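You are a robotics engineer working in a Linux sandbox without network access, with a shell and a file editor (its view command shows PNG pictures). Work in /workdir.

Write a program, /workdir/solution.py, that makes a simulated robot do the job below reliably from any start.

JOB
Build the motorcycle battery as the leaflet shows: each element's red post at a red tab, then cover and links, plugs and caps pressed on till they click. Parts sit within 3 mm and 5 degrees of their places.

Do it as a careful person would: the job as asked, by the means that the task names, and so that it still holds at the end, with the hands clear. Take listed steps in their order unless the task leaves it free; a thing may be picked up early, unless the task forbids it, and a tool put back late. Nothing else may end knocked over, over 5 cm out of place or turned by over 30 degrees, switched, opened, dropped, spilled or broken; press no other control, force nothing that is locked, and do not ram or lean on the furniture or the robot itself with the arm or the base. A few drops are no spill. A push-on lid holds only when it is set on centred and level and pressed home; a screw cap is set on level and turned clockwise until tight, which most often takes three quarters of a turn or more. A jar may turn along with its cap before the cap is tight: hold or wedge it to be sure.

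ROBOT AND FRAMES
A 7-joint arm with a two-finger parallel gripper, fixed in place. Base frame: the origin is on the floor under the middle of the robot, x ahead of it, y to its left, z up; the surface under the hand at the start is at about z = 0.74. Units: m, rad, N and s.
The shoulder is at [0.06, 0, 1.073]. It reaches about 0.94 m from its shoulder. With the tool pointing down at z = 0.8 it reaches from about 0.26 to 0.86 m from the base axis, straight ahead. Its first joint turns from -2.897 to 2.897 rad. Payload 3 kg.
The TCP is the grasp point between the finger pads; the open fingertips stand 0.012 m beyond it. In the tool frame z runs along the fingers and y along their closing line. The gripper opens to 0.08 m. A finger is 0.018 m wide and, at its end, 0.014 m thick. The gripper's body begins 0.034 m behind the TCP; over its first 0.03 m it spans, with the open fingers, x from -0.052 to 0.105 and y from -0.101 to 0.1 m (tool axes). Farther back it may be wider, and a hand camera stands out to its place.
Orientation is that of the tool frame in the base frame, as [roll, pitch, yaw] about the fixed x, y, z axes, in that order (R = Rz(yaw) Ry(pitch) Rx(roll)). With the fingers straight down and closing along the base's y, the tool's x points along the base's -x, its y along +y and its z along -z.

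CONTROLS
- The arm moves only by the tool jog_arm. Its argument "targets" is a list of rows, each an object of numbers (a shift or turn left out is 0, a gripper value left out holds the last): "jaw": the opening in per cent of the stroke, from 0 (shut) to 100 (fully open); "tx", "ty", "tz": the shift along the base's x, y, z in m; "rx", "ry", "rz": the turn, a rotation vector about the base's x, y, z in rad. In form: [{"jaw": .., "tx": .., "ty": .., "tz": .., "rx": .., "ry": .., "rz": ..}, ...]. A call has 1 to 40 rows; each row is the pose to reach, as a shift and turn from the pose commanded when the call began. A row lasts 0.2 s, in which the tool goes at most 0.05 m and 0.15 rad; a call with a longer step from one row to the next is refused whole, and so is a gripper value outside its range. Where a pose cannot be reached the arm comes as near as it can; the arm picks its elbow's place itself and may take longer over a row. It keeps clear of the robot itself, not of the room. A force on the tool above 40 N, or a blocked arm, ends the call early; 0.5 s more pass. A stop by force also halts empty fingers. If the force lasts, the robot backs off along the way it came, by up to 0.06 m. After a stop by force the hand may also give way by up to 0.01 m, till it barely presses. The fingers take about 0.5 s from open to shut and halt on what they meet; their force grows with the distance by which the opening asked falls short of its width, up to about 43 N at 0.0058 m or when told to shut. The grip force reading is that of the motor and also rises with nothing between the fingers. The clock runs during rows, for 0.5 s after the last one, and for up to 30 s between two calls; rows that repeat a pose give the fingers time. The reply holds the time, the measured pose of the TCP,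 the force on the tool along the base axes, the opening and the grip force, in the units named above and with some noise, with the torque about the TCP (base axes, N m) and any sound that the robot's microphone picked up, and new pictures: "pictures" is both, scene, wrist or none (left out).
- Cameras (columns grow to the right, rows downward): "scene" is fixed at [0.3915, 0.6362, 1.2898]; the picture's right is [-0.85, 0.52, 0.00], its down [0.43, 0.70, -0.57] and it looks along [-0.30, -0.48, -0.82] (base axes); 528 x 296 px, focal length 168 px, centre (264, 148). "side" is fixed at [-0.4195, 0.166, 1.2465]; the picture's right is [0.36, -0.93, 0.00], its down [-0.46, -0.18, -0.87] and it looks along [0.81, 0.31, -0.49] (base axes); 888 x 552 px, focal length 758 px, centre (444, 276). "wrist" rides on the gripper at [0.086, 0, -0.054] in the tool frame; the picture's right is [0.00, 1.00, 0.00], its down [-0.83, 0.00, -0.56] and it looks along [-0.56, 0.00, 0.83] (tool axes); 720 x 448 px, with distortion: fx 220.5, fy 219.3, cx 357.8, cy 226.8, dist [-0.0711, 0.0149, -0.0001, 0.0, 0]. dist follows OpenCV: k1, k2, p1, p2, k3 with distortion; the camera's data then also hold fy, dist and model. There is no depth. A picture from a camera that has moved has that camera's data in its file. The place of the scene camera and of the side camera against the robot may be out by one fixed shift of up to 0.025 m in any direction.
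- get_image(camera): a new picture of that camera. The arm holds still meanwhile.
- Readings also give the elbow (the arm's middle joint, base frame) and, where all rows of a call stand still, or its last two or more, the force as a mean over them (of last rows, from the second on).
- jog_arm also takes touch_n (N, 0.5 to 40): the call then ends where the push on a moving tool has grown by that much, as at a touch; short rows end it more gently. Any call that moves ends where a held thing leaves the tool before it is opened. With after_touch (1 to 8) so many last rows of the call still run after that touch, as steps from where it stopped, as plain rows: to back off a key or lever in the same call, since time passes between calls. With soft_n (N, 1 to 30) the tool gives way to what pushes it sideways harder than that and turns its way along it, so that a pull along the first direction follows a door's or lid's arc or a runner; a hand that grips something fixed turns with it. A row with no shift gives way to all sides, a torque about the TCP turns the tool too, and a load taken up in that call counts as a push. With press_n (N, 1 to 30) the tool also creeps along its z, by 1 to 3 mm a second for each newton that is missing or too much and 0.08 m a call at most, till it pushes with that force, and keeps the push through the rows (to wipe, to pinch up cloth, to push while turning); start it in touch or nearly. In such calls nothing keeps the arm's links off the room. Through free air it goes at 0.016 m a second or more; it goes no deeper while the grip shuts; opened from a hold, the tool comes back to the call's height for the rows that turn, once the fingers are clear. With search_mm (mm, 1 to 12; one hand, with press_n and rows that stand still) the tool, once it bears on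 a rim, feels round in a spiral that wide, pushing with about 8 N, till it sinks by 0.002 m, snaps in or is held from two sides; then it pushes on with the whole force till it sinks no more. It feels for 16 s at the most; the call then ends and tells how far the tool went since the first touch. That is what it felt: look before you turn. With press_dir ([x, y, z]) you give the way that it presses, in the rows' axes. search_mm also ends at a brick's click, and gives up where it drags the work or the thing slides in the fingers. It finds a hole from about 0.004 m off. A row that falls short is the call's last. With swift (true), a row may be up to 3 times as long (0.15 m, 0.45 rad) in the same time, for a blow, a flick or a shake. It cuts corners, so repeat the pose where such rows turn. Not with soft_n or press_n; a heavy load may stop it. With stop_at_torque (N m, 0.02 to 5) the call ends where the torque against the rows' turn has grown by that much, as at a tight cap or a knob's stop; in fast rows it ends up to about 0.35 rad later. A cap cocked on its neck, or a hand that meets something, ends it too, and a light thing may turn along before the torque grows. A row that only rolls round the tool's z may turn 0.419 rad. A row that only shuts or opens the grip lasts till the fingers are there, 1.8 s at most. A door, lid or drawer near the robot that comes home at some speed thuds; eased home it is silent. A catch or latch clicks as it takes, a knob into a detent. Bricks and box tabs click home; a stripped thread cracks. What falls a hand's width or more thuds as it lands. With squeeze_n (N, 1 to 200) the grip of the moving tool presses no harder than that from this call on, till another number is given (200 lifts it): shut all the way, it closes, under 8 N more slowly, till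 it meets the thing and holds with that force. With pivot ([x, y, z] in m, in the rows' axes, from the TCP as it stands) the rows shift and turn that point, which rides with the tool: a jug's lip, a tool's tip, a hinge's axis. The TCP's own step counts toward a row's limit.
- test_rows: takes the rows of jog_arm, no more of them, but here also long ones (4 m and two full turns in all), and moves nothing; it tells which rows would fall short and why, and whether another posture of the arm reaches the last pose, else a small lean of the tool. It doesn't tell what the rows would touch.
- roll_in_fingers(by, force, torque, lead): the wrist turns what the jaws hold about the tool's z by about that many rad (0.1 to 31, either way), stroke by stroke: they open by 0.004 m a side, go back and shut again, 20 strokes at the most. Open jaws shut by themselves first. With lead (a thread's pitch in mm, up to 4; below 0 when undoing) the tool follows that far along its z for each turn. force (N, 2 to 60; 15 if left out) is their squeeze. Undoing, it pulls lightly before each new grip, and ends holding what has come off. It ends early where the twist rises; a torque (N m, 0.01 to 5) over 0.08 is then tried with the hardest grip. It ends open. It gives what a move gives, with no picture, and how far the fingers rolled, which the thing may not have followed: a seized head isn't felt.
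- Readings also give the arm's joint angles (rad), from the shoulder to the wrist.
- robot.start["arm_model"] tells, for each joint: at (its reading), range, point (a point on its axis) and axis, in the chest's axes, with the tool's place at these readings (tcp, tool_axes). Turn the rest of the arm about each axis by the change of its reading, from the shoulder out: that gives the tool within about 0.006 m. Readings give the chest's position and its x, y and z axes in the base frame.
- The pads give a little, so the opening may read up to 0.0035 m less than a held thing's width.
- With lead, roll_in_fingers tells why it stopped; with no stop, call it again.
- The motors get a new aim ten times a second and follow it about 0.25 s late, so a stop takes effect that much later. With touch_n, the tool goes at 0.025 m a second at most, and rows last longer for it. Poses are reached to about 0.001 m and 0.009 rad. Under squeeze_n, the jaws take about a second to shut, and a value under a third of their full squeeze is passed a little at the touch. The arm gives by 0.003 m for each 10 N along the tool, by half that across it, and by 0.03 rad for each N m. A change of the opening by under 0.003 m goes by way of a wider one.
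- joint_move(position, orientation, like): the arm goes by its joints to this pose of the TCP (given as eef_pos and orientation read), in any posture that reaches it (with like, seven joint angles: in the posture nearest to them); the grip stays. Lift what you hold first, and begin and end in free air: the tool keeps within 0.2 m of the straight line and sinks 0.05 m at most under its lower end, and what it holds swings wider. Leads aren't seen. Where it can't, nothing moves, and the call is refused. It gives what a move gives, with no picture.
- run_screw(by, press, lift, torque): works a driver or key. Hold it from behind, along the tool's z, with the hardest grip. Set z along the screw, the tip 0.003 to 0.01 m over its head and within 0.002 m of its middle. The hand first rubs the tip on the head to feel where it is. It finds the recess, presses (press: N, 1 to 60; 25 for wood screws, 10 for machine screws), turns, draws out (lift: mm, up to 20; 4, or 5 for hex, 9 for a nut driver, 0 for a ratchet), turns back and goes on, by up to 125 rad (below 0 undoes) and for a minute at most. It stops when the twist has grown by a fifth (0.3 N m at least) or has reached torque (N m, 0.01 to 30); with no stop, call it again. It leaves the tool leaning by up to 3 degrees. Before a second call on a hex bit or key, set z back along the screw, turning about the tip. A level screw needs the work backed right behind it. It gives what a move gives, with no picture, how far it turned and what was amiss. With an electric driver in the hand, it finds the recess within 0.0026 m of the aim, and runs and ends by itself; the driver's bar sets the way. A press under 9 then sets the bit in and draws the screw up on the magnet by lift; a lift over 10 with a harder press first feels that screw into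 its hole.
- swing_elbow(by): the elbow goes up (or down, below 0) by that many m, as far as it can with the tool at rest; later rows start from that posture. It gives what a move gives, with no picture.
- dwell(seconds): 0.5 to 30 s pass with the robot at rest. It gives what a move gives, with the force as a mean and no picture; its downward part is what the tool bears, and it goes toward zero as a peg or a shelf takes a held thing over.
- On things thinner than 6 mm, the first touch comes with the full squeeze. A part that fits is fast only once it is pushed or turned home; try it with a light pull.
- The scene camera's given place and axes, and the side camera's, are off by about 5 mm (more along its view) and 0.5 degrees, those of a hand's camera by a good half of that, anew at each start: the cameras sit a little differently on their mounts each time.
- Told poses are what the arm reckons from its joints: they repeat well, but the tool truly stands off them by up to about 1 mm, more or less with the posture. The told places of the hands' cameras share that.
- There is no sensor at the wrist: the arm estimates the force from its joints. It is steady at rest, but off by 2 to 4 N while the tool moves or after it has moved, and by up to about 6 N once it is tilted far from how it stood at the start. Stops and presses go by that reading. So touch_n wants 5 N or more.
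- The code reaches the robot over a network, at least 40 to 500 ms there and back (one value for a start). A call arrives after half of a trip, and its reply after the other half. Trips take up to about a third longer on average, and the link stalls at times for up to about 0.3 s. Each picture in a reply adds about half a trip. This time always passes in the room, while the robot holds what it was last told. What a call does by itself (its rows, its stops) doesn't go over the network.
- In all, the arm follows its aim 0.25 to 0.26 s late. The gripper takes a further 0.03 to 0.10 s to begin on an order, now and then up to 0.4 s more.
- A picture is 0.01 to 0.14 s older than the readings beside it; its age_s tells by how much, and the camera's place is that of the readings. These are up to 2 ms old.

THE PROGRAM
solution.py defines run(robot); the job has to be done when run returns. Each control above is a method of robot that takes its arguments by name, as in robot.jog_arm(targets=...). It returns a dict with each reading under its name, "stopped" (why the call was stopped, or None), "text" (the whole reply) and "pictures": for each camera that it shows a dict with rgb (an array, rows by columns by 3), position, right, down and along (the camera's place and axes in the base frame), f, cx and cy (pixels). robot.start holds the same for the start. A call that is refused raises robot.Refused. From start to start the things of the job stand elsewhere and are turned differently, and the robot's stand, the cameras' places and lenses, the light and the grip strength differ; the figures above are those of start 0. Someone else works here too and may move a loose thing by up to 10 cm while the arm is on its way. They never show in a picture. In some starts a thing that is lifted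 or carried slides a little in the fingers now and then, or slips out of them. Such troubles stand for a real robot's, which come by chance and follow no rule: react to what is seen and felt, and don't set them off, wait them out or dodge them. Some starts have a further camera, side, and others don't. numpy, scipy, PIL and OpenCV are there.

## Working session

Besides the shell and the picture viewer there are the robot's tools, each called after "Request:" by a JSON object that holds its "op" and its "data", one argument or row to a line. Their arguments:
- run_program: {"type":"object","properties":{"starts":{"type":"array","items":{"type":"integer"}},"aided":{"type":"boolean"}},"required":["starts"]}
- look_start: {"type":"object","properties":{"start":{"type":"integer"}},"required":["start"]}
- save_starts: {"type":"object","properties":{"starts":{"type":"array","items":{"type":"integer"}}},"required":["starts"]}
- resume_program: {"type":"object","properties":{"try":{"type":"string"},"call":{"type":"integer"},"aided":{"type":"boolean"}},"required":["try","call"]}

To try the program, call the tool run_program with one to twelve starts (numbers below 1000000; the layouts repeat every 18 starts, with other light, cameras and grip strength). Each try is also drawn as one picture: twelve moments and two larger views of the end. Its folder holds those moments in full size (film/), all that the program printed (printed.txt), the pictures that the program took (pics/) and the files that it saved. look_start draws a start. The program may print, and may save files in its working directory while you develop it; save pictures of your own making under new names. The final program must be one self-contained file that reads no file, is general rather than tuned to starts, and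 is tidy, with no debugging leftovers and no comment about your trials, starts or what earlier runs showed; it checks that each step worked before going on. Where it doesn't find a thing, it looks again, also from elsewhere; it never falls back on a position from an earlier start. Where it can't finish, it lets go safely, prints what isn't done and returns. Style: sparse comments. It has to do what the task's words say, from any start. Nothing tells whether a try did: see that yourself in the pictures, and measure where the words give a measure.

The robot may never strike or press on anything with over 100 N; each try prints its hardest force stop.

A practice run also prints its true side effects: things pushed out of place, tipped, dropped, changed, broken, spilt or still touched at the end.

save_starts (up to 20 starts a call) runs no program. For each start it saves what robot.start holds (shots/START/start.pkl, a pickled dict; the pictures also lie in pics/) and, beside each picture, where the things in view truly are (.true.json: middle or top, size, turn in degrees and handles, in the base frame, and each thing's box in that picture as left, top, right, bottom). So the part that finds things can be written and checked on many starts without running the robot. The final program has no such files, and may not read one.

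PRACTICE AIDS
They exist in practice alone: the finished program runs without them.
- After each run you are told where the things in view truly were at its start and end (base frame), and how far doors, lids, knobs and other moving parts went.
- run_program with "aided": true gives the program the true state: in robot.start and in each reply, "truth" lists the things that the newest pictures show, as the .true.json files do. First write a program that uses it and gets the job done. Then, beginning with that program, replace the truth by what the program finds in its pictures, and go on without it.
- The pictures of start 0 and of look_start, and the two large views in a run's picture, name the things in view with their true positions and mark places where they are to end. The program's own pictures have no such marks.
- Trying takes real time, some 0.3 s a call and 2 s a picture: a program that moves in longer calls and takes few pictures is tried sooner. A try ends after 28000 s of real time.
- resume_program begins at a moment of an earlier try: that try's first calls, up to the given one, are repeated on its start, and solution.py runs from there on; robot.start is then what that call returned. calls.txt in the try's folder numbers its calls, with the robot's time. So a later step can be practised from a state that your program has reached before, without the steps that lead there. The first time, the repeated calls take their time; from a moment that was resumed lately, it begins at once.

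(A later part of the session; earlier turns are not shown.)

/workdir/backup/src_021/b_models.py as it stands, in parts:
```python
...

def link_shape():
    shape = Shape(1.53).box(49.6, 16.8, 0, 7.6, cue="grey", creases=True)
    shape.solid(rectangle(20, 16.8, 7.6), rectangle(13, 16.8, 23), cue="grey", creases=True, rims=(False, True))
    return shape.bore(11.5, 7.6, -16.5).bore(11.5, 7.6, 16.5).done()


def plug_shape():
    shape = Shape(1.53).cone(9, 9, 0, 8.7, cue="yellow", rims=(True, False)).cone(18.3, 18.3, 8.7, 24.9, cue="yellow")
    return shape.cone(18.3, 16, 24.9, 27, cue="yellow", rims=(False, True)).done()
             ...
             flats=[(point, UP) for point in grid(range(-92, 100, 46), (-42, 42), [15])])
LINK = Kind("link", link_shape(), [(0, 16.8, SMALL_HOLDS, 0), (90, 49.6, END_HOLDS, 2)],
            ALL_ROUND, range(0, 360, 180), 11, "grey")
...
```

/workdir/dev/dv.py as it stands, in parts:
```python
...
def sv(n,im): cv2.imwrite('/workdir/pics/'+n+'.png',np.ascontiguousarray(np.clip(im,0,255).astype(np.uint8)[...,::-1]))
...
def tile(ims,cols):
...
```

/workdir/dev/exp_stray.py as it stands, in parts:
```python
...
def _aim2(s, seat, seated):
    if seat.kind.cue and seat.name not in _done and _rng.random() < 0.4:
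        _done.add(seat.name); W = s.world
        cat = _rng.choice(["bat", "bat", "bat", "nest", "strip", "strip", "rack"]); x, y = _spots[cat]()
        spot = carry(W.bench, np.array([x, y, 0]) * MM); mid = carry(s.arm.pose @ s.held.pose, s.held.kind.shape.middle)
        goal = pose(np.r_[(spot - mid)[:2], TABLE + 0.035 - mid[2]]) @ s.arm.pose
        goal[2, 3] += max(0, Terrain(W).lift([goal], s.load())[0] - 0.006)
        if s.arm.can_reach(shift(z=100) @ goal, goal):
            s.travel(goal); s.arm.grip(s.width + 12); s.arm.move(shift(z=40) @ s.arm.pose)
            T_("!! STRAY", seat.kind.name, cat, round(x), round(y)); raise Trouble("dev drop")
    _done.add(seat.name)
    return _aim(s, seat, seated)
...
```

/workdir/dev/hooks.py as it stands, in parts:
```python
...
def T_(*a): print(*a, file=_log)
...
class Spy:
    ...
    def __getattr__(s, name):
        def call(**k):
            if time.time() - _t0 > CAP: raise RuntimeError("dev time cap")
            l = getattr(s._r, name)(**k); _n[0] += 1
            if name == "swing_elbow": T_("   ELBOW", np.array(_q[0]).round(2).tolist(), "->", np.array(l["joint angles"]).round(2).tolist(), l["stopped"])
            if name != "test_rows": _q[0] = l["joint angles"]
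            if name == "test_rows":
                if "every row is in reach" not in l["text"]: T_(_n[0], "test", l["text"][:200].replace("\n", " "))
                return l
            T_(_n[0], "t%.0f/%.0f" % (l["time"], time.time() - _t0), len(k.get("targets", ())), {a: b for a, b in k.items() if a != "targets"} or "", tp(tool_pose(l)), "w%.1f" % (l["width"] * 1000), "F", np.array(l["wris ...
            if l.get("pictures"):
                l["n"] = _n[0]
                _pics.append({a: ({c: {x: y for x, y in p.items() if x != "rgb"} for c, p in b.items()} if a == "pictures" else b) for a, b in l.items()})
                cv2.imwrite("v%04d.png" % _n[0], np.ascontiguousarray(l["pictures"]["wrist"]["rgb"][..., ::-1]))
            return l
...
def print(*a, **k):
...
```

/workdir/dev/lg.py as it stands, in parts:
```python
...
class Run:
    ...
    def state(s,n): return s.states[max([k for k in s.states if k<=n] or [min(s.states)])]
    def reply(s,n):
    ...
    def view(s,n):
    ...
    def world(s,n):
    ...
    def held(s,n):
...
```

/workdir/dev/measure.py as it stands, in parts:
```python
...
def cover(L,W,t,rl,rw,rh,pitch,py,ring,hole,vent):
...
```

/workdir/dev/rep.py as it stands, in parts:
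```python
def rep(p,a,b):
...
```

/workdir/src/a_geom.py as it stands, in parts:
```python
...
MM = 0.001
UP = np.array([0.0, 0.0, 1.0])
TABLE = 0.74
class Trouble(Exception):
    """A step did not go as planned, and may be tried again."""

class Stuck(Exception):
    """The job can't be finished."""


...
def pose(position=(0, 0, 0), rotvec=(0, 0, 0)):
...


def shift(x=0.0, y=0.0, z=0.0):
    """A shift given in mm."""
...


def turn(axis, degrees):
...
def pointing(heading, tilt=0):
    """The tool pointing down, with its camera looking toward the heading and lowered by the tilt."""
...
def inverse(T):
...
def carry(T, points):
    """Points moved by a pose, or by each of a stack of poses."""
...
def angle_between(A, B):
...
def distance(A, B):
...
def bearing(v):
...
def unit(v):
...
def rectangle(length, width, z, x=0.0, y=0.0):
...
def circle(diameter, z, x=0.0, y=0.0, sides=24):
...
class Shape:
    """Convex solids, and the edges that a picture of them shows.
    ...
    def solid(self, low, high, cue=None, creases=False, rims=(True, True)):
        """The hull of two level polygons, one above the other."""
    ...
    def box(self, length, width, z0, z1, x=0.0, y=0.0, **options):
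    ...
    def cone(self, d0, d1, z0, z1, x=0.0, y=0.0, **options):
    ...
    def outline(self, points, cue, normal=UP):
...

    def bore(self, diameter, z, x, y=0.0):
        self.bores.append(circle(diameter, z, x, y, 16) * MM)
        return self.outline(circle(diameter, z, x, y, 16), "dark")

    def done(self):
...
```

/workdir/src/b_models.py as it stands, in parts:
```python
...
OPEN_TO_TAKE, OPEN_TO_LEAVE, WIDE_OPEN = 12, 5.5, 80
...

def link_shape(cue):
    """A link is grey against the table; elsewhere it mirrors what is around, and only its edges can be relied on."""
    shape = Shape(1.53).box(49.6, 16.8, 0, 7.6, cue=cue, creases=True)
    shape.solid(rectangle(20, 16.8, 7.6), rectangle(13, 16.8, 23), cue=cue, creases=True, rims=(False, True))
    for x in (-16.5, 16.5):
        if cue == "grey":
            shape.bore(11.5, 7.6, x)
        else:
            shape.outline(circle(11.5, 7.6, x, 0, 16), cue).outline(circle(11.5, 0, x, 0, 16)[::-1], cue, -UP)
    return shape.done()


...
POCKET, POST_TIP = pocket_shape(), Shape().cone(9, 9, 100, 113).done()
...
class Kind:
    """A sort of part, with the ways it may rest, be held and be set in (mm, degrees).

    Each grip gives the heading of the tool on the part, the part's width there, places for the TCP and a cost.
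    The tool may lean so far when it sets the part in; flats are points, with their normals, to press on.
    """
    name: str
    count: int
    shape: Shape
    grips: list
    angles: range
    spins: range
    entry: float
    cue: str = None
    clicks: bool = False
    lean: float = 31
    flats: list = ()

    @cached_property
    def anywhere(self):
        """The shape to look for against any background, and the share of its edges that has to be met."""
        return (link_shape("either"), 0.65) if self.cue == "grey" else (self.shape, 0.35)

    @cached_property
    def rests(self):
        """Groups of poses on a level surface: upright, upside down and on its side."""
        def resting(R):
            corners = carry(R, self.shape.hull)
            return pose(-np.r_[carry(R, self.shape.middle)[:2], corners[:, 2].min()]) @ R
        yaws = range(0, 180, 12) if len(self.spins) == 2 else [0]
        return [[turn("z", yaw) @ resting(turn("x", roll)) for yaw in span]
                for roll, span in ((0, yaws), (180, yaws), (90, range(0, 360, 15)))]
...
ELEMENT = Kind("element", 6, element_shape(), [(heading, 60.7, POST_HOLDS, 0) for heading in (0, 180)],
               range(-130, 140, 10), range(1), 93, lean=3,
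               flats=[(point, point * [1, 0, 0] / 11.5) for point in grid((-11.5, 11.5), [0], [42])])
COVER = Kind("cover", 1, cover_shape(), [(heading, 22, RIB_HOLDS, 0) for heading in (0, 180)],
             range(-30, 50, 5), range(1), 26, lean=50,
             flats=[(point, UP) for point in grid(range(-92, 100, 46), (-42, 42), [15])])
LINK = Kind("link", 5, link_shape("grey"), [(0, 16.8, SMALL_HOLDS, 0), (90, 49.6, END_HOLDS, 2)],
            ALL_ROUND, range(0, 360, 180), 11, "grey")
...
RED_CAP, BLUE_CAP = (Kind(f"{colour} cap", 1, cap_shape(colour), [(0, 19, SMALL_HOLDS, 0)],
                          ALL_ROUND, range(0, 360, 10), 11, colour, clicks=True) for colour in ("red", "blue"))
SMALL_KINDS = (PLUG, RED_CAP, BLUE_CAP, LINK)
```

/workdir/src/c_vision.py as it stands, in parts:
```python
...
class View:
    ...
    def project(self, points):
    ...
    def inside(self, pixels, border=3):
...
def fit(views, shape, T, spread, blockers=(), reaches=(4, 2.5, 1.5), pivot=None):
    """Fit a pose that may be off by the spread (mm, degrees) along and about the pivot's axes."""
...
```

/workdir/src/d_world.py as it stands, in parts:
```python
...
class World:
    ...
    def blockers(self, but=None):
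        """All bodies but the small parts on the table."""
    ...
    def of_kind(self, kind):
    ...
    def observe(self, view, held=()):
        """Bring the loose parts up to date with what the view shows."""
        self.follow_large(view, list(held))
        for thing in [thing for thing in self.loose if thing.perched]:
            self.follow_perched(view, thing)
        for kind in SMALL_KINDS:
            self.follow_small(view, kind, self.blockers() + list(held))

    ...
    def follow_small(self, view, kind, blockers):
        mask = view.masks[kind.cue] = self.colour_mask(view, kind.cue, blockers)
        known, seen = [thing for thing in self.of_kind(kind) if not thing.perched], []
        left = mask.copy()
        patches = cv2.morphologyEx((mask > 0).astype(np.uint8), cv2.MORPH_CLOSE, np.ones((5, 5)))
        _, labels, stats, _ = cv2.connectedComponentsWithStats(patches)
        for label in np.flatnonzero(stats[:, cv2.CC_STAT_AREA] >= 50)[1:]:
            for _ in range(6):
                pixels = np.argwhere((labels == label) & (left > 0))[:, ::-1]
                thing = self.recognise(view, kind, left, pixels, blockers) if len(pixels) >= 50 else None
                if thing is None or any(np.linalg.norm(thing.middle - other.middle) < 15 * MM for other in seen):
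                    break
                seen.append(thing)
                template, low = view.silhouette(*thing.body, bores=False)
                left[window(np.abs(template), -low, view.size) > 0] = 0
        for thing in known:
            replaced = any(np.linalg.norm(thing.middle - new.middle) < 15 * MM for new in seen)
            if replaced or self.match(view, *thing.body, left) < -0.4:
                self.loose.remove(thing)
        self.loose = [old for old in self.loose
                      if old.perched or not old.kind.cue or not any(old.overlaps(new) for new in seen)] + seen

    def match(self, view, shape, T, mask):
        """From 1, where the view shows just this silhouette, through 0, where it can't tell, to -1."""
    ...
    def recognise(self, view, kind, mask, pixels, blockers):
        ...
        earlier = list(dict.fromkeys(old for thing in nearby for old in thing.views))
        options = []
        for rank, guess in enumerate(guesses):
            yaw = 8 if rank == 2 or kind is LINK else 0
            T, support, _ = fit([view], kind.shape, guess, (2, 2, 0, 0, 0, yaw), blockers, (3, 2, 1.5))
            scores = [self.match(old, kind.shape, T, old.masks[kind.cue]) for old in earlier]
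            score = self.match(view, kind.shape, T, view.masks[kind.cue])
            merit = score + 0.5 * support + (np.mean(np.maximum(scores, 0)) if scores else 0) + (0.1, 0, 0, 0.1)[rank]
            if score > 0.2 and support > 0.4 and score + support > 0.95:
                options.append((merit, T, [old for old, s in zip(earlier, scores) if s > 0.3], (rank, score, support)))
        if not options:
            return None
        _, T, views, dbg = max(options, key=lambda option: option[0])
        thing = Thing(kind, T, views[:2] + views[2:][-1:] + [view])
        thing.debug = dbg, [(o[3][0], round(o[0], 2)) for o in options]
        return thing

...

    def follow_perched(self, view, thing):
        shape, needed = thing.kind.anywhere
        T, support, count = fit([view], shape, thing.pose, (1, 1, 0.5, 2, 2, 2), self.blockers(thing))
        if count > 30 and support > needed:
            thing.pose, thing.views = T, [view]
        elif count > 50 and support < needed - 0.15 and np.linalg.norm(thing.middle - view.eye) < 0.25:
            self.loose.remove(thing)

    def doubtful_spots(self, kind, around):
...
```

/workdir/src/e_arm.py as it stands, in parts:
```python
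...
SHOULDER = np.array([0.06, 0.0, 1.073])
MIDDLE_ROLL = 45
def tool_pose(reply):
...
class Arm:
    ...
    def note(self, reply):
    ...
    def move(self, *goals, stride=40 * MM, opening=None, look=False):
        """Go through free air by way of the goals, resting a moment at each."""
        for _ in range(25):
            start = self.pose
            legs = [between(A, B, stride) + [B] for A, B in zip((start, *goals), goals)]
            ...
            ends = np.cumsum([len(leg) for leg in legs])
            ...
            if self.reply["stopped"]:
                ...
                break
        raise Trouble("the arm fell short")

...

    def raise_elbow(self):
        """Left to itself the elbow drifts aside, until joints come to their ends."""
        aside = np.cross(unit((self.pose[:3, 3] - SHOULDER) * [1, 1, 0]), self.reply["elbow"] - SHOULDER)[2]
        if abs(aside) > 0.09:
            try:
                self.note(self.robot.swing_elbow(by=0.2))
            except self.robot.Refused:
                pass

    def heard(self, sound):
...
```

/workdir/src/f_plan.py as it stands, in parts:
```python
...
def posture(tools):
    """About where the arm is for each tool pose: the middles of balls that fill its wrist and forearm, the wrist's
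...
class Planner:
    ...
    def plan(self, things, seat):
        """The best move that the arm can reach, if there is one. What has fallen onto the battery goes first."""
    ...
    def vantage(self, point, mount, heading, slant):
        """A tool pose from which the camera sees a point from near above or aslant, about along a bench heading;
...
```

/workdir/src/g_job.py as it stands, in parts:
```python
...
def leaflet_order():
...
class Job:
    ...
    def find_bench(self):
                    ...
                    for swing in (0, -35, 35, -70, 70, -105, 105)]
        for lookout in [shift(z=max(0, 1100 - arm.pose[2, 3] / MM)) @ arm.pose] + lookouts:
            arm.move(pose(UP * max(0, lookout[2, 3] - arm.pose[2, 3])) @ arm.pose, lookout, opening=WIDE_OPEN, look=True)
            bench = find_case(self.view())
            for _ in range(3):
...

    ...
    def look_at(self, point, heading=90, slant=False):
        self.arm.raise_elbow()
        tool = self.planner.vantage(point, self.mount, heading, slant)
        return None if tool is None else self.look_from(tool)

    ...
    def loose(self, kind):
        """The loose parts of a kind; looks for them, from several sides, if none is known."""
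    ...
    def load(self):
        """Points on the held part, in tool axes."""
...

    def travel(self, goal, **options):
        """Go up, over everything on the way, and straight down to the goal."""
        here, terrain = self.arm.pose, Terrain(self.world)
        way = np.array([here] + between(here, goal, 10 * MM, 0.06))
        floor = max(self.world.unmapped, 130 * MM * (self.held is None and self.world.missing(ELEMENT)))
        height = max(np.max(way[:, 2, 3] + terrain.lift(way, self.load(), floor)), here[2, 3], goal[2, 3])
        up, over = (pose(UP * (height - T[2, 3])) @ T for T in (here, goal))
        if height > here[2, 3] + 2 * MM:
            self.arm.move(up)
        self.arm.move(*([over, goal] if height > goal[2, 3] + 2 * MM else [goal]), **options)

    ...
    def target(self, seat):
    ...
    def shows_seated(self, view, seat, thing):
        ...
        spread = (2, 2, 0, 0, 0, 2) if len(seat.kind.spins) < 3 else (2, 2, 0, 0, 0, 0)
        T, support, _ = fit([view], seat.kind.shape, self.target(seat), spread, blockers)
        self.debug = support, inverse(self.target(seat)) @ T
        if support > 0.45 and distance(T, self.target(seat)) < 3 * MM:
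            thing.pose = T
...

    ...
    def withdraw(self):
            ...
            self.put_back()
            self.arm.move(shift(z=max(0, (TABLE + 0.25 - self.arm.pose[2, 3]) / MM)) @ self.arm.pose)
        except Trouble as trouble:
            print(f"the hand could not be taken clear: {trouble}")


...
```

```bash
cd /workdir && cat dev/rep.py dev/lg.py dev/tp.py && ls runs | tail -30 && python3 - <<'E'
import pickle,glob,numpy as np
np.set_printoptions(precision=2,suppress=True,linewidth=200)
for d in sorted(glob.glob('runs/016_*'))+sorted(glob.glob('runs/024_*')):
    try: p,_=pickle.load(open(d+'/log.pkl','rb'))
    except Exception as e: continue
    q=np.array([l['joint angles'] for l in p])
    print(d,len(q),'max|q3|',np.abs(q[:,2]).max().round(2),'max|q5|',np.abs(q[:,4]).max().round(2),'n>1.5',(np.abs(q[:,2])>1.5).sum(),(np.abs(q[:,4])>1.9).sum(),'q2',q[:,1].min().round(2),q[:,1].max().round(2),'q6',q[:,5].min().round(2),q[:,5].max().round(2))
E
```

```text
def rep(p,a,b):
    import glob
    p=glob.glob(f'/workdir/src/{p}*.py')[0]
    s=open(p).read(); assert s.count(a)==1,(p,a,s.count(a)); open(p,'w').write(s.replace(a,b))
"""load a run of the full program: view(n), world state(n)"""
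import sys,time; sys.path.insert(0,'/workdir/dev')
from dv import *
G=globals(); src(G,'a_','b_','c_','d_','e_','f_','g_')
KINDS={k.name:k for k in (ELEMENT,COVER)+SMALL_KINDS}
class Run:
    def __init__(s,name):
        s.d=sorted(glob.glob(f'/workdir/runs/{name}*'),key=len)[0]
        p,s.states=pickle.load(open(s.d+'/log.pkl','rb')); s.pics={l['n']:l for l in p}
    def state(s,n): return s.states[max([k for k in s.states if k<=n] or [min(s.states)])]
    def reply(s,n):
        l=s.pics[n]; l['pictures']['wrist']['rgb']=cv2.imread(s.d+'/v%04d.png'%n)[...,::-1]; return l
    def view(s,n):
        l=s.reply(n); st=s.state(max(n,6)); return View(l['pictures']['wrist'],tool_pose(l),l['width'],st['mount'],st['gain'])
    def world(s,n):
        st=s.state(n); W=World.__new__(World); W.bench,W.case,W.front_edge,W.holes=st['bench'],st['case'],st['edge'],st['holes']
        W.fixtures=[(G[k],T) for k,T in st['fix']]; W.loose=[Thing(KINDS[k],T,[],p) for (k,T),p in zip(st['loose'],st.get('perched',[False]*30))]; W.built=[Thing(KINDS[k],T) for k,T in st['built']]
        W.tape=st.get("tape",435); W.unmapped=.03; W.upset=True; W.cover=next((t for t in W.built if t.kind is COVER),None); return W
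    def held(s,n):
        h=s.state(n)['held']; return h and Thing(KINDS[h[0]],h[1])
def draw(v,bodies,col=(255,0,255),im=None):
    im=np.ascontiguousarray(v.rgb.clip(0,255).astype(np.uint8)) if im is None else im
    for s,T in bodies:
        if not len(s.points): continue
        i,_,_=visible_edges(v,s,T,[])
        for p in v.project(carry(T,s.points[i])): cv2.circle(im,tuple((p*16).astype(int).tolist()),6,col,-1,cv2.LINE_AA,4)
    return im
def ov(view,items,size=480,pad=12,box=None,reach=1.5,gamma=1):
    F=[(find_edges(view,s,T,b,reach),T) for s,T,b in items]
    px=np.vstack([view.project(carry(T,f[0])) for f,T in F]); st=np.concatenate([f[3] for f,T in F]); got=np.vstack([f[1] for f,T in F])
    if box is None:
        if not len(px): return np.zeros((size,size,3),np.uint8)
        lo=np.maximum(px.min(0)-pad,0).astype(int);hi=np.minimum(px.max(0)+pad,view.size).astype(int)
    else: lo,hi=np.array(box[:2]),np.array(box[2:])
    k=size/max(hi-lo)
    im=cv2.resize(255*(view.rgb[lo[1]:hi[1],lo[0]:hi[0]]/255)**gamma,None,fx=k,fy=k,interpolation=cv2.INTER_CUBIC).clip(0,255).astype(np.uint8)
    for p,s,q in zip(px,st,got):
        ok=s>0.3 and np.linalg.norm(p-q)<0.8
        cv2.circle(im,tuple((((p-lo+.5)*k-.5)*16).astype(int).tolist()),20,(0,255,0) if ok else (255,0,255),-1,cv2.LINE_AA,4)
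    return im
def d6(T): return np.r_[T[:3, 3] * 1000, np.degrees(rotvec(T))].round(1)
exec(open('/workdir/dev/lg.py').read())
class A:
    pose=pose((.4,.4,1))@pointing(90)
    def can_reach(s,*g): return True
def tp(W,T):
    L=inverse(W.bench)@T
    return "%s h%.0f t%.0f" % ((L[:3, 3] * 1000).round(0), bearing(L[:3, 1]) - 90, np.degrees(np.arcsin(-L[2, 0])))
np.set_printoptions(suppress=True,precision=1,linewidth=200)
SEATS={s.name:s for s in leaflet_order()}
def target(W,seat): return (W.cover.pose if seat.kind.cue else W.case)@seat.place
016_start11
016_start15
016_start17
016_start4
016_start6
016_start7
016_start9
017_start9
018_start17
019_start17
020_start17
021_start18
021_start23
021_start25
021_start33
022_start18
023_start19
023_start22
023_start24
023_start27
023_start31
023_start35
024_start18
024_start19
024_start22
024_start24
024_start27
024_start31
024_start33
024_start35
runs/016_start10 77 max|q3| 2.42 max|q5| 1.45 n>1.5 24 0 q2 -0.88 1.15 q6 0.46 1.43
runs/016_start11 79 max|q3| 1.08 max|q5| 0.79 n>1.5 0 0 q2 -0.25 1.18 q6 0.01 1.41
runs/016_start15 78 max|q3| 0.74 max|q5| 0.49 n>1.5 0 0 q2 -0.47 1.06 q6 0.33 1.36
runs/016_start17 77 max|q3| 1.04 max|q5| 0.64 n>1.5 0 0 q2 -0.22 1.07 q6 0.09 1.42
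runs/016_start4 84 max|q3| 0.77 max|q5| 1.88 n>1.5 0 0 q2 -0.33 1.18 q6 0.08 1.48
runs/016_start6 82 max|q3| 1.22 max|q5| 2.53 n>1.5 0 1 q2 -0.37 1.15 q6 0.18 1.41
runs/016_start7 73 max|q3| 0.48 max|q5| 0.44 n>1.5 0 0 q2 -0.26 1.15 q6 0.27 1.28
runs/016_start9 85 max|q3| 1.56 max|q5| 2.76 n>1.5 1 2 q2 -0.05 1.4 q6 0.23 1.52
runs/024_start18 212 max|q3| 1.1 max|q5| 2.67 n>1.5 0 2 q2 -0.39 1.22 q6 0.02 1.57
runs/024_start19 195 max|q3| 2.81 max|q5| 2.87 n>1.5 106 21 q2 -1.47 1.06 q6 0.1 1.86
runs/024_start22 204 max|q3| 0.77 max|q5| 0.96 n>1.5 0 0 q2 -0.74 1.3 q6 0.15 1.52
runs/024_start24 157 max|q3| 1.11 max|q5| 2.61 n>1.5 0 3 q2 -0.1 1.16 q6 -0.0 1.57
runs/024_start27 269 max|q3| 0.98 max|q5| 2.43 n>1.5 0 1 q2 -0.64 1.21 q6 0.44 1.58
runs/024_start31 221 max|q3| 0.88 max|q5| 2.6 n>1.5 0 1 q2 -0.25 1.12 q6 0.15 1.65
runs/024_start33 89 max|q3| 1.19 max|q5| 2.88 n>1.5 0 20 q2 -0.39 1.08 q6 -0.58 1.64
runs/024_start35 111 max|q3| 1.0 max|q5| 2.59 n>1.5 0 1 q2 -0.6 1.17 q6 0.08 1.57
```

```bash
cd /workdir && python3 - <<'E'
import sys; sys.path.insert(0,'dev')
from rep import rep
rep('a_','''class Stuck(Exception):''','''class FellShort(Trouble):
    """The arm did not get to where it was sent."""


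class Stuck(Exception):''')
rep('e_','''        raise Trouble("the arm fell short")''','''        raise FellShort("the arm fell short")''')
rep('e_','''    def raise_elbow(self):
        """Left to itself the elbow drifts aside, until joints come to their ends."""
        aside = np.cross(unit((self.pose[:3, 3] - SHOULDER) * [1, 1, 0]), self.reply["elbow"] - SHOULDER)[2]
        if abs(aside) > 0.09:
            try:
                self.note(self.robot.swing_elbow(by=0.2))
            except self.robot.Refused:
                pass
''','''    def is_tangled(self):
        """Whether the upper arm or the forearm has drifted toward the end of its roll."""
        joints = self.reply["joint angles"]
        return abs(joints[2]) > 1.6 or abs(joints[4]) > 2.0

    def rise_to(self, z):
        if self.pose[2, 3] < z - 2 * MM:
            self.move(pose(UP * (z - self.pose[2, 3])) @ self.pose)

    def untangle(self):
        """Go up, and by the joints into a plain posture."""
        try:
            self.rise_to(TABLE + 0.38)
        except FellShort:
            if self.pose[2, 3] < TABLE + 0.25:
                raise
        azimuth = np.clip(bearing(self.pose[:3, 3] - SHOULDER), -160, 160)
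        home = pose(SHOULDER) @ turn("z", azimuth) @ shift(500, 0, 80) @ pointing(MIDDLE_ROLL)
        try:
            self.note(self.robot.joint_move(
                position=home[:3, 3].tolist(), orientation=Rotation.from_matrix(home[:3, :3]).as_euler("xyz").tolist(),
                like=np.radians([azimuth, 0, 0, 113, 0, 66, -MIDDLE_ROLL]).tolist()))
        except self.robot.Refused as refusal:
            raise Trouble(f"a move was refused: {refusal}") from refusal
''')
rep('g_','''        self.arm.raise_elbow()
        tool = self.planner.vantage(''','''        if self.arm.is_tangled():
            self.arm.untangle()
        tool = self.planner.vantage(''')
rep('g_','''            self.arm.raise_elbow()
            move = self.planner.plan(''','''            if self.arm.is_tangled():
                self.arm.untangle()
            move = self.planner.plan(''')
rep('g_','''    def travel(self, goal, **options):
        """Go up, over everything on the way, and straight down to the goal."""
        here,''','''    def travel(self, goal, **options):
        try:
            self.pass_over(goal, **options)
        except FellShort:
            self.arm.untangle()
            self.pass_over(goal, **options)

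    def pass_over(self, goal, **options):
        """Go up, over everything on the way, and straight down to the goal."""
        here,''')
rep('g_','''        up, over = (pose(UP * (height - T[2, 3])) @ T for T in (here, goal))
        if height > here[2, 3] + 2 * MM:
            self.arm.move(up)
''','''        over = pose(UP * (height - goal[2, 3])) @ goal
        self.arm.rise_to(height)
''')
rep('g_','''            self.arm.move(shift(z=max(0, (TABLE + 0.25 - self.arm.pose[2, 3]) / MM)) @ self.arm.pose)
''','''            self.arm.rise_to(TABLE + 0.25)
''')
rep('g_','''        for lookout in [shift(z=max(0, 1100 - arm.pose[2, 3] / MM)) @ arm.pose] + lookouts:
            arm.move(pose(UP * max(0, lookout[2, 3] - arm.pose[2, 3])) @ arm.pose, lookout, opening=WIDE_OPEN, look=True)
''','''        for lookout in [shift(z=max(0, 1100 - arm.pose[2, 3] / MM)) @ arm.pose] + lookouts:
            arm.move(pose(UP * max(0, lookout[2, 3] - arm.pose[2, 3])) @ arm.pose, lookout, opening=WIDE_OPEN, look=True)
''')
# seated check
rep('g_','''        T, support, _ = fit([view], seat.kind.shape, self.target(seat), spread, blockers)
        self.debug = support, inverse(self.target(seat)) @ T
        if support > 0.45 and''','''        shape, needed = seat.kind.anywhere
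        T, support, _ = fit([view], shape, self.target(seat), spread, blockers)
        self.debug = support, inverse(self.target(seat)) @ T
        if support > max(needed, 0.45) and''')
E
cat > /tmp/s1.py <<'E'
exec(open('/workdir/dev/lg.py').read())
import re
# seated links: support with the edge-only shape, at the seat and at empty seats
for d in sorted(glob.glob('/workdir/runs/016_*'))+sorted(glob.glob('/workdir/runs/024_*')):
    name=d.split('/')[-1]; R=Run(name); out=[];emp=[]
    last=None
    for line in open(d+'/trace.txt'):
        m=re.match(r'(\d+) t\d',line)
        if m and 'pictures' in line: last=int(m[1])
        m=re.match(r'\s+(NOT )?SEATED (link \d-\d) sup([\d.]+)',line)
        if m and last in R.pics:
            try: W=R.world(last)
            except Exception as e: continue
            v=R.view(last); seats={s.name:s for s in leaflet_order()}
            s=seats[m[2]]; tg=W.cover.pose@s.place
            bl=[t.body for t in W.built if t.kind is not COVER and distance(t.pose,tg)>.01]
            T,su,n=fit([v],LINK.anywhere[0],tg,(2,2,0,0,0,2),bl)
            out.append('%s%s/%.2f'%('!' if m[1] else '',m[3],su))
            for o in seats.values():
                tg2=W.cover.pose@o.place
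                if o.kind is LINK and o is not s and all(distance(t.pose,tg2)>.01 for t in W.built if t.kind is LINK):
                    T,su,n=fit([v],LINK.anywhere[0],tg2,(2,2,0,0,0,2),[t.body for t in W.built if t.kind is not COVER])
                    if n>30: emp.append(su)
    print(name,' '.join(out),'empty max %.2f'%max(emp or [0]))
E
python3 /tmp/s1.py
```

```text
016_start10 0.58/1.00 0.63/1.00 0.76/0.98 0.66/0.99 0.66/0.99 empty max 0.32
016_start11 0.92/0.98 0.92/0.97 0.93/0.98 0.85/0.99 0.91/0.96 empty max 0.34
016_start15 0.96/0.98 0.93/0.97 0.90/0.99 0.95/0.96 0.98/0.99 empty max 0.38
016_start17 0.94/0.98 0.90/0.96 0.90/0.98 0.83/0.94 0.94/0.95 empty max 0.30
016_start4 0.69/0.98 0.60/0.93 0.65/0.97 0.75/0.98 0.73/0.99 empty max 0.34
016_start6 0.71/1.00 0.78/0.96 0.67/0.99 0.64/0.97 0.72/0.99 empty max 0.45
016_start7 0.97/0.97 0.97/0.96 0.96/0.98 0.96/0.97 0.98/0.99 empty max 0.26
016_start9 0.90/0.99 0.93/0.99 0.85/0.93 0.86/0.96 0.75/0.94 empty max 0.45
024_start18 0.97/0.98 0.96/0.98 0.96/0.99 0.99/1.00 0.99/1.00 empty max 0.38
024_start19 0.60/0.97 0.57/0.97 0.54/0.93 0.65/0.91 0.58/0.99 empty max 0.34
024_start22 0.88/0.99 0.88/0.98 0.87/0.96 0.81/0.92 0.88/1.00 empty max 0.38
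024_start24 0.58/0.97 0.58/0.93 0.59/0.94 0.74/0.97 0.64/0.99 empty max 0.52
024_start27 0.93/0.98 0.91/0.99 0.91/0.98 0.94/0.99 empty max 0.38
024_start31 !0.43/0.99 !0.34/1.00 !0.29/0.98 !0.45/0.94 !0.40/0.99 !0.34/1.00 !0.36/1.00 !0.42/0.89 !0.41/0.98 !0.27/1.00 !0.30/0.99 !0.44/0.93 !0.42/0.98 !0.30/1.00 !0.33/1.00 !0.40/0.85 !0.43/0.97 !0.31/1.00 !0.28/0.99 0.46/0.92 0.45/0.98 !0.44/0.98 !0.35/0.99 !0.33/0.99 0.49/0.96 !0.40/0.94 !0.40/1.00 !0.31/0.99 !0.43/0.93 !0.43/0.97 !0.34/0.99 !0.32/0.99 !0.43/0.93 !0.44/0.98 !0.35/1.00 !0.31/0.99 0.54/0.92 !0.41/0.97 !0.35/1.00 !0.27/0.99 0.50/0.96 empty max 0.38
024_start33 0.47/0.98 0.52/0.99 0.46/0.96 empty max 0.29
024_start35 0.81/1.00 0.76/0.96 0.86/0.98 0.79/0.87 0.87/0.99 empty max 0.39
```

```bash
cd /workdir && cat > /tmp/s2.py <<'E'
exec(open('/workdir/dev/lg.py').read())
np.set_printoptions(suppress=True,precision=2,linewidth=200)
E_=LINK.anywhere[0]
for d in sorted(glob.glob('/workdir/runs/016_*'))+sorted(glob.glob('/workdir/runs/024_*')):
    name=d.split('/')[-1]; R=Run(name); rows=[]
    for n in sorted(R.states):
        if n not in R.pics or n>260: continue
        try: W=R.world(n)
        except Exception: continue
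        if R.state(n)['held']: continue
        v=None
        for t in W.of_kind(LINK):
            eye=(tool_pose(R.pics[n])@R.state(n)['mount'])[:3,3]; r=np.linalg.norm(t.middle-eye)
            if r<.33 and not t.perched:
                v=v or R.view(n)
                a=fit([v],LINK.shape,t.pose,(2,2,0,0,0,8),W.blockers(),(3,2,1.5)); b=fit([v],E_,t.pose,(2,2,0,0,0,8),W.blockers(),(3,2,1.5))
                if a[2]>40: rows.append((r,a[1],b[1],distance(a[0],b[0])*1000,angle_between(a[0],b[0])))
    rows=np.array(rows); near=rows[rows[:,0]<.2]; far=rows[rows[:,0]>=.2]
    print(name,'near',len(near),'grey',np.percentile(near[:,1],[5,50]),'edge',np.percentile(near[:,2],[5,50]),'d',np.percentile(near[:,3:],90,axis=0),'| far',len(far),'grey',np.percentile(far[:,1],[10,50]),'edge',np.percentile(far[:,2],[10,50]),'d',np.percentile(far[:,3:],90,axis=0))
E
time python3 /tmp/s2.py
```

```text
016_start10 near 15 grey [0.8  0.88] edge [0.81 0.92] d [0.08 0.17] | far 23 grey [0.7  0.76] edge [0.76 0.89] d [0.16 0.34]
016_start11 near 22 grey [0.75 0.86] edge [0.79 0.9 ] d [0.13 0.38] | far 26 grey [0.63 0.72] edge [0.82 0.9 ] d [0.21 0.47]
016_start15 near 23 grey [0.67 0.87] edge [0.8  0.91] d [0.07 0.3 ] | far 31 grey [0.68 0.74] edge [0.81 0.89] d [0.22 0.6 ]
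016_start17 near 14 grey [0.7  0.84] edge [0.78 0.9 ] d [0.05 0.14] | far 26 grey [0.63 0.76] edge [0.66 0.89] d [0.16 0.64]
016_start4 near 23 grey [0.75 0.87] edge [0.79 0.88] d [0.07 0.13] | far 32 grey [0.69 0.77] edge [0.81 0.89] d [0.28 0.56]
016_start6 near 16 grey [0.78 0.89] edge [0.88 0.92] d [0.03 0.13] | far 29 grey [0.68 0.77] edge [0.88 0.9 ] d [0.15 0.37]
016_start7 near 14 grey [0.76 0.87] edge [0.78 0.95] d [0.09 0.27] | far 27 grey [0.6 0.7] edge [0.8 0.9] d [0.13 0.56]
016_start9 near 23 grey [0.69 0.84] edge [0.76 0.9 ] d [0.07 0.25] | far 37 grey [0.72 0.81] edge [0.79 0.89] d [0.08 0.22]
024_start18 near 5 grey [0.72 0.85] edge [0.76 0.87] d [0.11 0.35] | far 33 grey [0.61 0.69] edge [0.65 0.91] d [0.42 0.28]
024_start19 near 14 grey [0.61 0.86] edge [0.66 0.86] d [0.06 0.14] | far 35 grey [0.7  0.78] edge [0.73 0.86] d [0.19 0.49]
024_start22 near 18 grey [0.81 0.88] edge [0.85 0.91] d [0.06 0.1 ] | far 26 grey [0.67 0.76] edge [0.81 0.91] d [0.11 0.48]
024_start24 near 19 grey [0.77 0.88] edge [0.83 0.92] d [0.03 0.1 ] | far 42 grey [0.64 0.76] edge [0.63 0.9 ] d [0.35 0.78]
024_start27 near 19 grey [0.66 0.84] edge [0.77 0.92] d [0.09 0.33] | far 45 grey [0.66 0.79] edge [0.65 0.9 ] d [0.44 0.96]
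024_start31 near 7 grey [0.81 0.92] edge [0.85 0.94] d [0.13 0.28] | far 27 grey [0.76 0.83] edge [0.74 0.9 ] d [0.13 0.7 ]
024_start33 near 21 grey [0.72 0.92] edge [0.8  0.93] d [0.1  0.28] | far 27 grey [0.68 0.83] edge [0.81 0.9 ] d [0.2  0.89]
024_start35 near 18 grey [0.71 0.87] edge [0.76 0.89] d [0.11 0.18] | far 29 grey [0.58 0.75] edge [0.49 0.91] d [0.93 1.11]
real	0m36.535s
user	0m35.648s
sys	0m0.494s
```

```bash
cd /workdir && grep -h "^   grip" runs/016_*/trace.txt runs/024_*/trace.txt | sed 's/.*sup//' | sort -n | awk '{a[NR]=$1} END{print NR; for(i=1;i<=25;i++) printf "%s ",a[i]; print a[int(NR/2)]}'; grep -n "anywhere\|grey\|needed" src/*.py dev/hooks.py dev/exp_stray.py
```

```text
353
0.42 0.45 0.47 0.50 0.51 0.54 0.54 0.55 0.56 0.57 0.58 0.59 0.61 0.63 0.63 0.64 0.64 0.64 0.65 0.65 0.65 0.66 0.66 0.66 0.66 0.83
src/a_geom.py:12:from scipy.ndimage import grey_dilation, map_coordinates
src/b_models.py:49:    """A link is grey against the table; elsewhere it mirrors what is around, and only its edges can be relied on."""
src/b_models.py:53:        if cue == "grey":
src/b_models.py:158:    def anywhere(self):
src/b_models.py:160:        return (link_shape("either"), 0.65) if self.cue == "grey" else (self.shape, 0.35)
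src/b_models.py:208:LINK = Kind("link", 5, link_shape("grey"), [(0, 16.8, SMALL_HOLDS, 0), (90, 49.6, END_HOLDS, 2)],
src/b_models.py:209:            ALL_ROUND, range(0, 360, 180), 11, "grey")
src/c_vision.py:80:        if cue in ("lead", "bright grey"):
src/c_vision.py:161:    if cue == "grey":
src/d_world.py:246:        for kind, guesses, needed in self.large_guesses(view, held):
src/d_world.py:250:            if support > needed and count > 120 and all(np.linalg.norm(new.middle - old.middle) > 20 * MM for old in known):
src/d_world.py:292:        height, beyond = (0, 0) if cue == "grey" else (STRIP_TOP + 3, 30)
src/d_world.py:301:        if cue == "grey":
src/d_world.py:397:        mask = view.coloured("bright grey" if kind is LINK else kind.cue)
src/d_world.py:427:        shape = kind.anywhere[0]
src/d_world.py:465:        shape, needed = thing.kind.anywhere
src/d_world.py:467:        if count > 30 and support > needed:
src/d_world.py:469:        elif count > 50 and support < needed - 0.15 and np.linalg.norm(thing.middle - view.eye) < 0.25:
src/f_plan.py:52:        self.under_arm = grey_dilation(coarse, footprint=ball > 0, structure=np.sqrt(np.abs(ball)))
src/g_job.py:212:        (shape, needed), pivot = self.held.kind.anywhere, view.tool
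src/g_job.py:217:            if best[1] < min(needed + 0.25, 0.8):
src/g_job.py:221:        if best[1] < needed or not self.has_grip():
src/g_job.py:326:        shape, needed = seat.kind.anywhere
src/g_job.py:329:        if support > max(needed, 0.45) and distance(T, self.target(seat)) < 3 * MM:
dev/hooks.py:55:    T_("   grip", d6(s.held.pose @ inverse(b)), "sup%.2f" % fit([view], s.held.kind.anywhere[0], view.tool @ s.held.pose, (.1, 0, 0, 0, 0, 0), reaches=(1.5,))[1]); _states[_n[0]] = state()
```

```bash
cd /workdir && grep -n "untangle\|raise_elbow\|FellShort" src/*.py && python3 - <<'E'
import sys; sys.path.insert(0,'dev')
from rep import rep
rep('b_','''def link_shape(cue):
    """A link is grey against the table; elsewhere it mirrors what is around, and only its edges can be relied on."""
    shape = Shape(1.53).box(49.6, 16.8, 0, 7.6, cue=cue, creases=True)
    shape.solid(rectangle(20, 16.8, 7.6), rectangle(13, 16.8, 23), cue=cue, creases=True, rims=(False, True))
    for x in (-16.5, 16.5):
        if cue == "grey":
            shape.bore(11.5, 7.6, x)
        else:
            shape.outline(circle(11.5, 7.6, x, 0, 16), cue).outline(circle(11.5, 0, x, 0, 16)[::-1], cue, -UP)
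    return shape.done()
''','''def link_shape():
    """A link mirrors what is around it, so its edges may be lighter or darker on either side."""
    shape = Shape(1.53).box(49.6, 16.8, 0, 7.6, cue="either", creases=True)
    shape.solid(rectangle(20, 16.8, 7.6), rectangle(13, 16.8, 23), cue="either", creases=True, rims=(False, True))
    for x in (-16.5, 16.5):
        shape.bore(11.5, 7.6, x, cue="either").outline(circle(11.5, 0, x, 0, 16)[::-1], "either", -UP)
    return shape.done()
''')
rep('a_','''    def bore(self, diameter, z, x, y=0.0):
        self.bores.append(circle(diameter, z, x, y, 16) * MM)
        return self.outline(circle(diameter, z, x, y, 16), "dark")''','''    def bore(self, diameter, z, x, y=0.0, cue="dark"):
        self.bores.append(circle(diameter, z, x, y, 16) * MM)
        return self.outline(circle(diameter, z, x, y, 16), cue)''')
rep('b_','''    @cached_property
    def anywhere(self):
        """The shape to look for against any background, and the share of its edges that has to be met."""
        return (link_shape("either"), 0.65) if self.cue == "grey" else (self.shape, 0.35)

''','')
rep('b_','''    flats: list = ()
''','''    flats: list = ()
    needed: float = 0.4
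''')
rep('b_','''    The tool may lean so far when it sets the part in; flats are points, with their normals, to press on.
''','''    The tool may lean so far when it sets the part in; flats are points, with their normals, to press on.
    A picture shows the part if the needed share of its edges is met.
''')
rep('b_','''link_shape("grey"), [''','''link_shape(), [''')
rep('b_','''range(0, 360, 180), 11, "grey")''','''range(0, 360, 180), 11, "grey", needed=0.6)''')
rep('c_','''    if cue == "grey":
        return -25 * np.abs((b - r) / total - 0.04)
''','')
rep('d_','''        shape = kind.anywhere[0]
''','''        shape = kind.shape
''')
rep('g_','''        (shape, needed), pivot = self.held.kind.anywhere, view.tool
''','''        shape, needed, pivot = self.held.kind.shape, self.held.kind.needed, view.tool
''')
rep('g_','''min(needed + 0.25, 0.8)''','''needed + 0.2''')
rep('g_','''        if best[1] < needed or not''','''        if best[1] < needed - 0.03 or not''')
rep('g_','''        shape, needed = seat.kind.anywhere
        T, support, _ = fit([view], shape, self.target(seat), spread, blockers)''','''        T, support, _ = fit([view], seat.kind.shape, self.target(seat), spread, blockers)''')
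rep('g_','''support > max(needed, 0.45) and''','''support > seat.kind.needed + 0.05 and''')
rep('d_','''            if score > 0.2 and support > 0.4 and score + support > 0.95:''','''            if score > 0.2 and support > kind.needed and score + support - kind.needed > 0.5:''')
rep('d_','''    def follow_perched(self, view, thing):
        shape, needed = thing.kind.anywhere
        T, support, count = fit([view], shape, thing.pose, (1, 1, 0.5, 2, 2, 2), self.blockers(thing))
        if count > 30 and support > needed:
            thing.pose, thing.views = T, [view]
        elif count > 50 and support < needed - 0.15 and np.linalg.norm(thing.middle - view.eye) < 0.25:
            self.loose.remove(thing)
''','''    def follow_edges(self, view, thing):
        """Find a known small part again by its edges alone: True, False, or None if the view can't tell."""
        if np.linalg.norm(thing.middle - view.eye) > 0.25:
            return None
        spread = (1, 1, 0.5, 2, 2, 2) if thing.perched else (1.5, 1.5, 0, 0, 0, 3)
        T, support, count = fit([view], *thing.body, spread, self.blockers(thing))
        if count > 30 and support > thing.kind.needed + (-0.05 if thing.perched else 0.15):
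            thing.pose, thing.views = T, [view]
            return True
        return False if count > 50 and support < thing.kind.needed - 0.15 else None
''')
rep('d_','''        for thing in [thing for thing in self.loose if thing.perched]:
            self.follow_perched(view, thing)
''','''        self.loose = [thing for thing in self.loose if not thing.perched or self.follow_edges(view, thing) is not False]
''')
rep('d_','''            if replaced or self.match(view, *thing.body, left) < -0.4:
''','''            if replaced or not self.follow_edges(view, thing) and self.match(view, *thing.body, left) < -0.4:
''')
s=open('dev/hooks.py').read().replace('s.held.kind.anywhere[0]','s.held.kind.shape').replace('if name == "swing_elbow": T_("   ELBOW"','if name == "joint_move": T_("   UNTANGLE"'); open('dev/hooks.py','w').write(s)
E
cat > /tmp/s3.py <<'E'
exec(open('/workdir/dev/lg.py').read())
import re
for d in sorted(glob.glob('/workdir/runs/016_*'))[int(sys.argv[1])::2]+sorted(glob.glob('/workdir/runs/024_*'))[int(sys.argv[1])::2]:
    name=d.split('/')[-1]; R=Run(name)
    ns=[n for n in sorted(R.states) if n in R.pics and not R.states[n]['held']][:9]
    W=R.world(ns[0]); W.upset=False; W.loose=[]; out=[]
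    for n in ns:
        W.observe(R.view(n)); ref=R.world(n)
        a,b=W.of_kind(LINK),ref.of_kind(LINK)
        bad=sum(min([distance(x.pose,y.pose)*1000+30*(1-x.pose[:3,2]@y.pose[:3,2]) for y in b] or [99])>3 for x in a)
        out.append('%d/%d%s'%(len(a),len(b),'!'*bad))
    print(name,' '.join(out),[len(W.of_kind(k)) for k in (ELEMENT,COVER)+SMALL_KINDS],[len(ref.of_kind(k)) for k in (ELEMENT,COVER)+SMALL_KINDS],flush=True)
E
export OMP_NUM_THREADS=1; (python3 /tmp/s3.py 0 > /tmp/o0 2>&1 & python3 /tmp/s3.py 1 > /tmp/o1 2>&1; wait); cat /tmp/o0 /tmp/o1
```

```text
src/a_geom.py:24:class FellShort(Trouble):
src/e_arm.py:72:        raise FellShort("the arm fell short")
src/e_arm.py:104:    def untangle(self):
src/e_arm.py:108:        except FellShort:
src/g_job.py:88:            self.arm.untangle()
src/g_job.py:126:        except FellShort:
src/g_job.py:127:            self.arm.untangle()
src/g_job.py:149:                self.arm.untangle()
016_start10 0/2 0/2 0/2 1/3 1/3 2/3! 4/4 4/4 4/4 [5, 1, 6, 1, 1, 4] [5, 1, 6, 1, 1, 4]
016_start15 0/2 0/2 0/2 2/4! 4/5 5/5 5/5 5/5 5/5 [4, 1, 6, 3, 1, 5] [5, 1, 6, 1, 1, 5]
016_start4 0/2 1/2! 2/2! 2/3! 5/4! 5/4! 5/4! 4/4 4/4 [6, 1, 6, 1, 1, 4] [5, 1, 6, 1, 1, 4]
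016_start7 0/2 0/2 0/2 2/3 3/4 4/5 5/5 5/5 5/5 [3, 1, 6, 3, 1, 5] [5, 1, 6, 1, 1, 5]
024_start18 0/2 0/2 0/2 3/4! 4/5 5/5 5/5 5/5 5/5 [4, 1, 6, 3, 1, 5] [4, 1, 6, 2, 1, 5]
024_start22 0/2 2/2!! 2/2!! 2/2!! 5/4!! 5/4!! 7/5!! 7/5!! 7/5!! [4, 1, 6, 5, 1, 7] [5, 1, 6, 1, 1, 5]
024_start27 0/2 0/2 0/2 3/4! 3/5 4/5 5/5 5/5 5/5 [3, 1, 6, 4, 1, 5] [5, 1, 6, 1, 1, 5]
024_start33 0/2 2/2!! 2/2!! 4/4!! 6/5!! 7/5!! 7/5!! 6/5! 6/5! [6, 1, 6, 2, 1, 6] [5, 1, 6, 1, 1, 5]
016_start11 0/3 0/3 0/3 2/4 5/5 5/5 5/5 5/5 5/5 [5, 1, 6, 2, 1, 5] [5, 1, 6, 1, 1, 5]
016_start17 0/2 0/2 0/2 0/3 3/5 4/5 5/5 6/5! 6/5! [4, 1, 6, 1, 1, 6] [5, 1, 6, 1, 1, 5]
016_start6 0/2 1/2! 1/2! 1/3! 4/4! 6/5! 6/5! 5/5 5/5 [5, 1, 6, 2, 1, 5] [5, 1, 6, 1, 1, 5]
016_start9 0/3 0/3 0/3 3/5 3/5 5/5 5/5 5/5 5/5 [4, 1, 6, 5, 1, 5] [5, 1, 6, 1, 1, 5]
024_start19 0/2 0/2 1/2 1/3 3/4 4/5 5/5 5/5 5/5 [4, 1, 6, 2, 1, 5] [5, 1, 6, 1, 1, 5]
024_start24 0/2 0/2 0/2 3/3! 3/4 4/5 5/5 5/5 5/5 [4, 1, 6, 3, 1, 5] [5, 1, 6, 1, 1, 5]
024_start31 0/2 0/2 1/2 3/4 4/4 5/5 5/5 6/5! 6/5! [4, 1, 6, 2, 1, 6] [5, 1, 6, 1, 1, 5]
024_start35 0/2 0/2 0/2 0/2 4/5 5/5 5/5 5/5 5/5 [3, 1, 6, 3, 1, 5] [3, 1, 6, 3, 1, 5]
```

```bash
cd /workdir && cat > /tmp/s3.py <<'E'
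exec(open('/workdir/dev/lg.py').read())
import re
for d in sorted(glob.glob('/workdir/runs/016_*'))[int(sys.argv[1])::2]+sorted(glob.glob('/workdir/runs/024_*'))[int(sys.argv[1])::2]:
    name=d.split('/')[-1]; R=Run(name)
    ns=[n for n in sorted(R.states) if n in R.pics and not R.states[n]['held']][:9]
    W=R.world(ns[0]); W.upset=False; W.loose=[]; W.fixtures=[f for f in W.fixtures if f[0] is not POCKET]; out=[]
    ps=sorted(R.pics); first=ps[ps.index(ns[0])-3]
    for n in ns:
        W.observe(R.view(first if n==ns[0] else n)); ref=R.world(n)
        a,b=W.of_kind(LINK),ref.of_kind(LINK)
        bad=sum(min([distance(x.pose,y.pose)*1000+30*(1-x.pose[:3,2]@y.pose[:3,2]) for y in b] or [99])>3 for x in a)
        out.append('%d/%d%s'%(len(a),len(b),'!'*bad))
    print(name,' '.join(out),[len(W.of_kind(k)) for k in (ELEMENT,COVER)+SMALL_KINDS],[len(ref.of_kind(k)) for k in (ELEMENT,COVER)+SMALL_KINDS],flush=True)
E
export OMP_NUM_THREADS=1; (python3 /tmp/s3.py 0 > /tmp/o0 2>&1 & python3 /tmp/s3.py 1 > /tmp/o1 2>&1; wait); cat /tmp/o0 /tmp/o1
```

```text
016_start10 2/2 2/2 2/2 3/3! 4/3! 4/3! 4/4 4/4 4/4 [6, 1, 6, 1, 1, 4] [5, 1, 6, 1, 1, 4]
016_start15 2/2 2/2 2/2 4/4! 5/5 5/5 5/5 5/5 5/5 [6, 1, 6, 1, 1, 5] [5, 1, 6, 1, 1, 5]
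016_start4 2/2 2/2 2/2 2/3 4/4 4/4 4/4 4/4 4/4 [6, 1, 6, 1, 1, 4] [5, 1, 6, 1, 1, 4]
016_start7 2/2 2/2 2/2 3/3 4/4 5/5 5/5 5/5 5/5 [6, 1, 6, 1, 1, 5] [5, 1, 6, 1, 1, 5]
024_start18 2/2 2/2 2/2 5/4! 5/5 5/5 5/5 5/5 5/5 [5, 1, 6, 2, 1, 5] [4, 1, 6, 2, 1, 5]
024_start22 2/2 2/2 2/2 2/2 4/4 4/4 5/5 5/5 5/5 [6, 1, 6, 1, 1, 5] [5, 1, 6, 1, 1, 5]
024_start27 2/2 2/2 2/2 5/4! 5/5 5/5 5/5 5/5 5/5 [5, 1, 6, 1, 1, 5] [5, 1, 6, 1, 1, 5]
024_start33 2/2 2/2 2/2 3/4 5/5 5/5 5/5 5/5 5/5 [6, 1, 6, 1, 1, 5] [5, 1, 6, 1, 1, 5]
016_start11 3/3 3/3 3/3 4/4 5/5 5/5 5/5 5/5 5/5 [5, 1, 6, 1, 1, 5] [5, 1, 6, 1, 1, 5]
016_start17 2/2 2/2 2/2 2/3 5/5 5/5 5/5 5/5 5/5 [5, 1, 6, 1, 1, 5] [5, 1, 6, 1, 1, 5]
016_start6 2/2 2/2 2/2 2/3 4/4 5/5 5/5 5/5 5/5 [5, 1, 6, 1, 1, 5] [5, 1, 6, 1, 1, 5]
016_start9 3/3 3/3 3/3 5/5 5/5 5/5 5/5 5/5 5/5 [6, 1, 6, 1, 1, 5] [5, 1, 6, 1, 1, 5]
024_start19 2/2 2/2 2/2 2/3 4/4 4/5 5/5 5/5 5/5 [5, 1, 6, 1, 1, 5] [5, 1, 6, 1, 1, 5]
024_start24 2/2 2/2 2/2 4/3! 4/4 5/5 5/5 5/5 5/5 [6, 1, 6, 1, 1, 5] [5, 1, 6, 1, 1, 5]
024_start31 2/2 2/2 2/2 4/4 4/4 5/5 5/5 5/5 5/5 [5, 1, 6, 1, 1, 5] [5, 1, 6, 1, 1, 5]
024_start35 2/2 2/2 2/2 2/2 5/5 5/5 5/5 5/5 5/5 [3, 1, 6, 3, 1, 5] [3, 1, 6, 3, 1, 5]
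```

```bash
cd /workdir && cat > /tmp/s4.py <<'E'
exec(open('/workdir/dev/lg.py').read())
MOUTH=Shape(1.53).cone(19,19,0,26).outline(circle(12,0,sides=20)[::-1],"dark",-UP).done()
def ev(v,T):
    _,s,n=fit([v],MOUTH,T,(.5,.5,.5,0,0,0),reaches=(2,1.5)); return s,n
ims=[]
for d in sorted(glob.glob('/workdir/runs/02[134]_*'))+sorted(glob.glob('/workdir/runs/016_*'))[:2]:
    name=d.split('/')[-1]
    try: R=Run(name)
    except Exception: continue
    seen=[]
    for n in sorted(R.states):
        if n not in R.pics or R.states[n]['held']: continue
        for k,T in R.states[n]['loose']:
            if 'cap' not in k: continue
            eye=(tool_pose(R.pics[n])@R.state(n)['mount'])[:3,3]; mid=carry(T,RED_CAP.shape.middle)
            if np.linalg.norm(mid-eye)>.2 or any(np.linalg.norm(mid-s)<.01 for s in seen): continue
            if T[2,2]>.99 and len(R.states[n]['built'])<12: continue
            v=R.view(n); p=v.project(mid).astype(int)
            if not v.inside(p,30): continue
            seen.append(mid)
            F=pose(mid)@pose(rotvec=np.pi*T[:3,0])@pose(-mid)@T
            im=cv2.resize(v.rgb[p[1]-28:p[1]+28,p[0]-28:p[0]+28].clip(0,255).astype(np.uint8),(168,168),interpolation=cv2.INTER_CUBIC)
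            cv2.putText(im,'%s:%d u%.0f'%(name.replace('_start','s'),n,T[2,2]),(2,12),0,.42,(0,0,0),1)
            cv2.putText(im,'%.2f/%d rev %.2f/%d'%(*ev(v,T),*ev(v,F)),(2,163),0,.45,(0,0,0),1)
            ims.append(im)
print(len(ims)); sv('t',tile(ims[:48],8))
E
python3 /tmp/s4.py
```

```text
32
```

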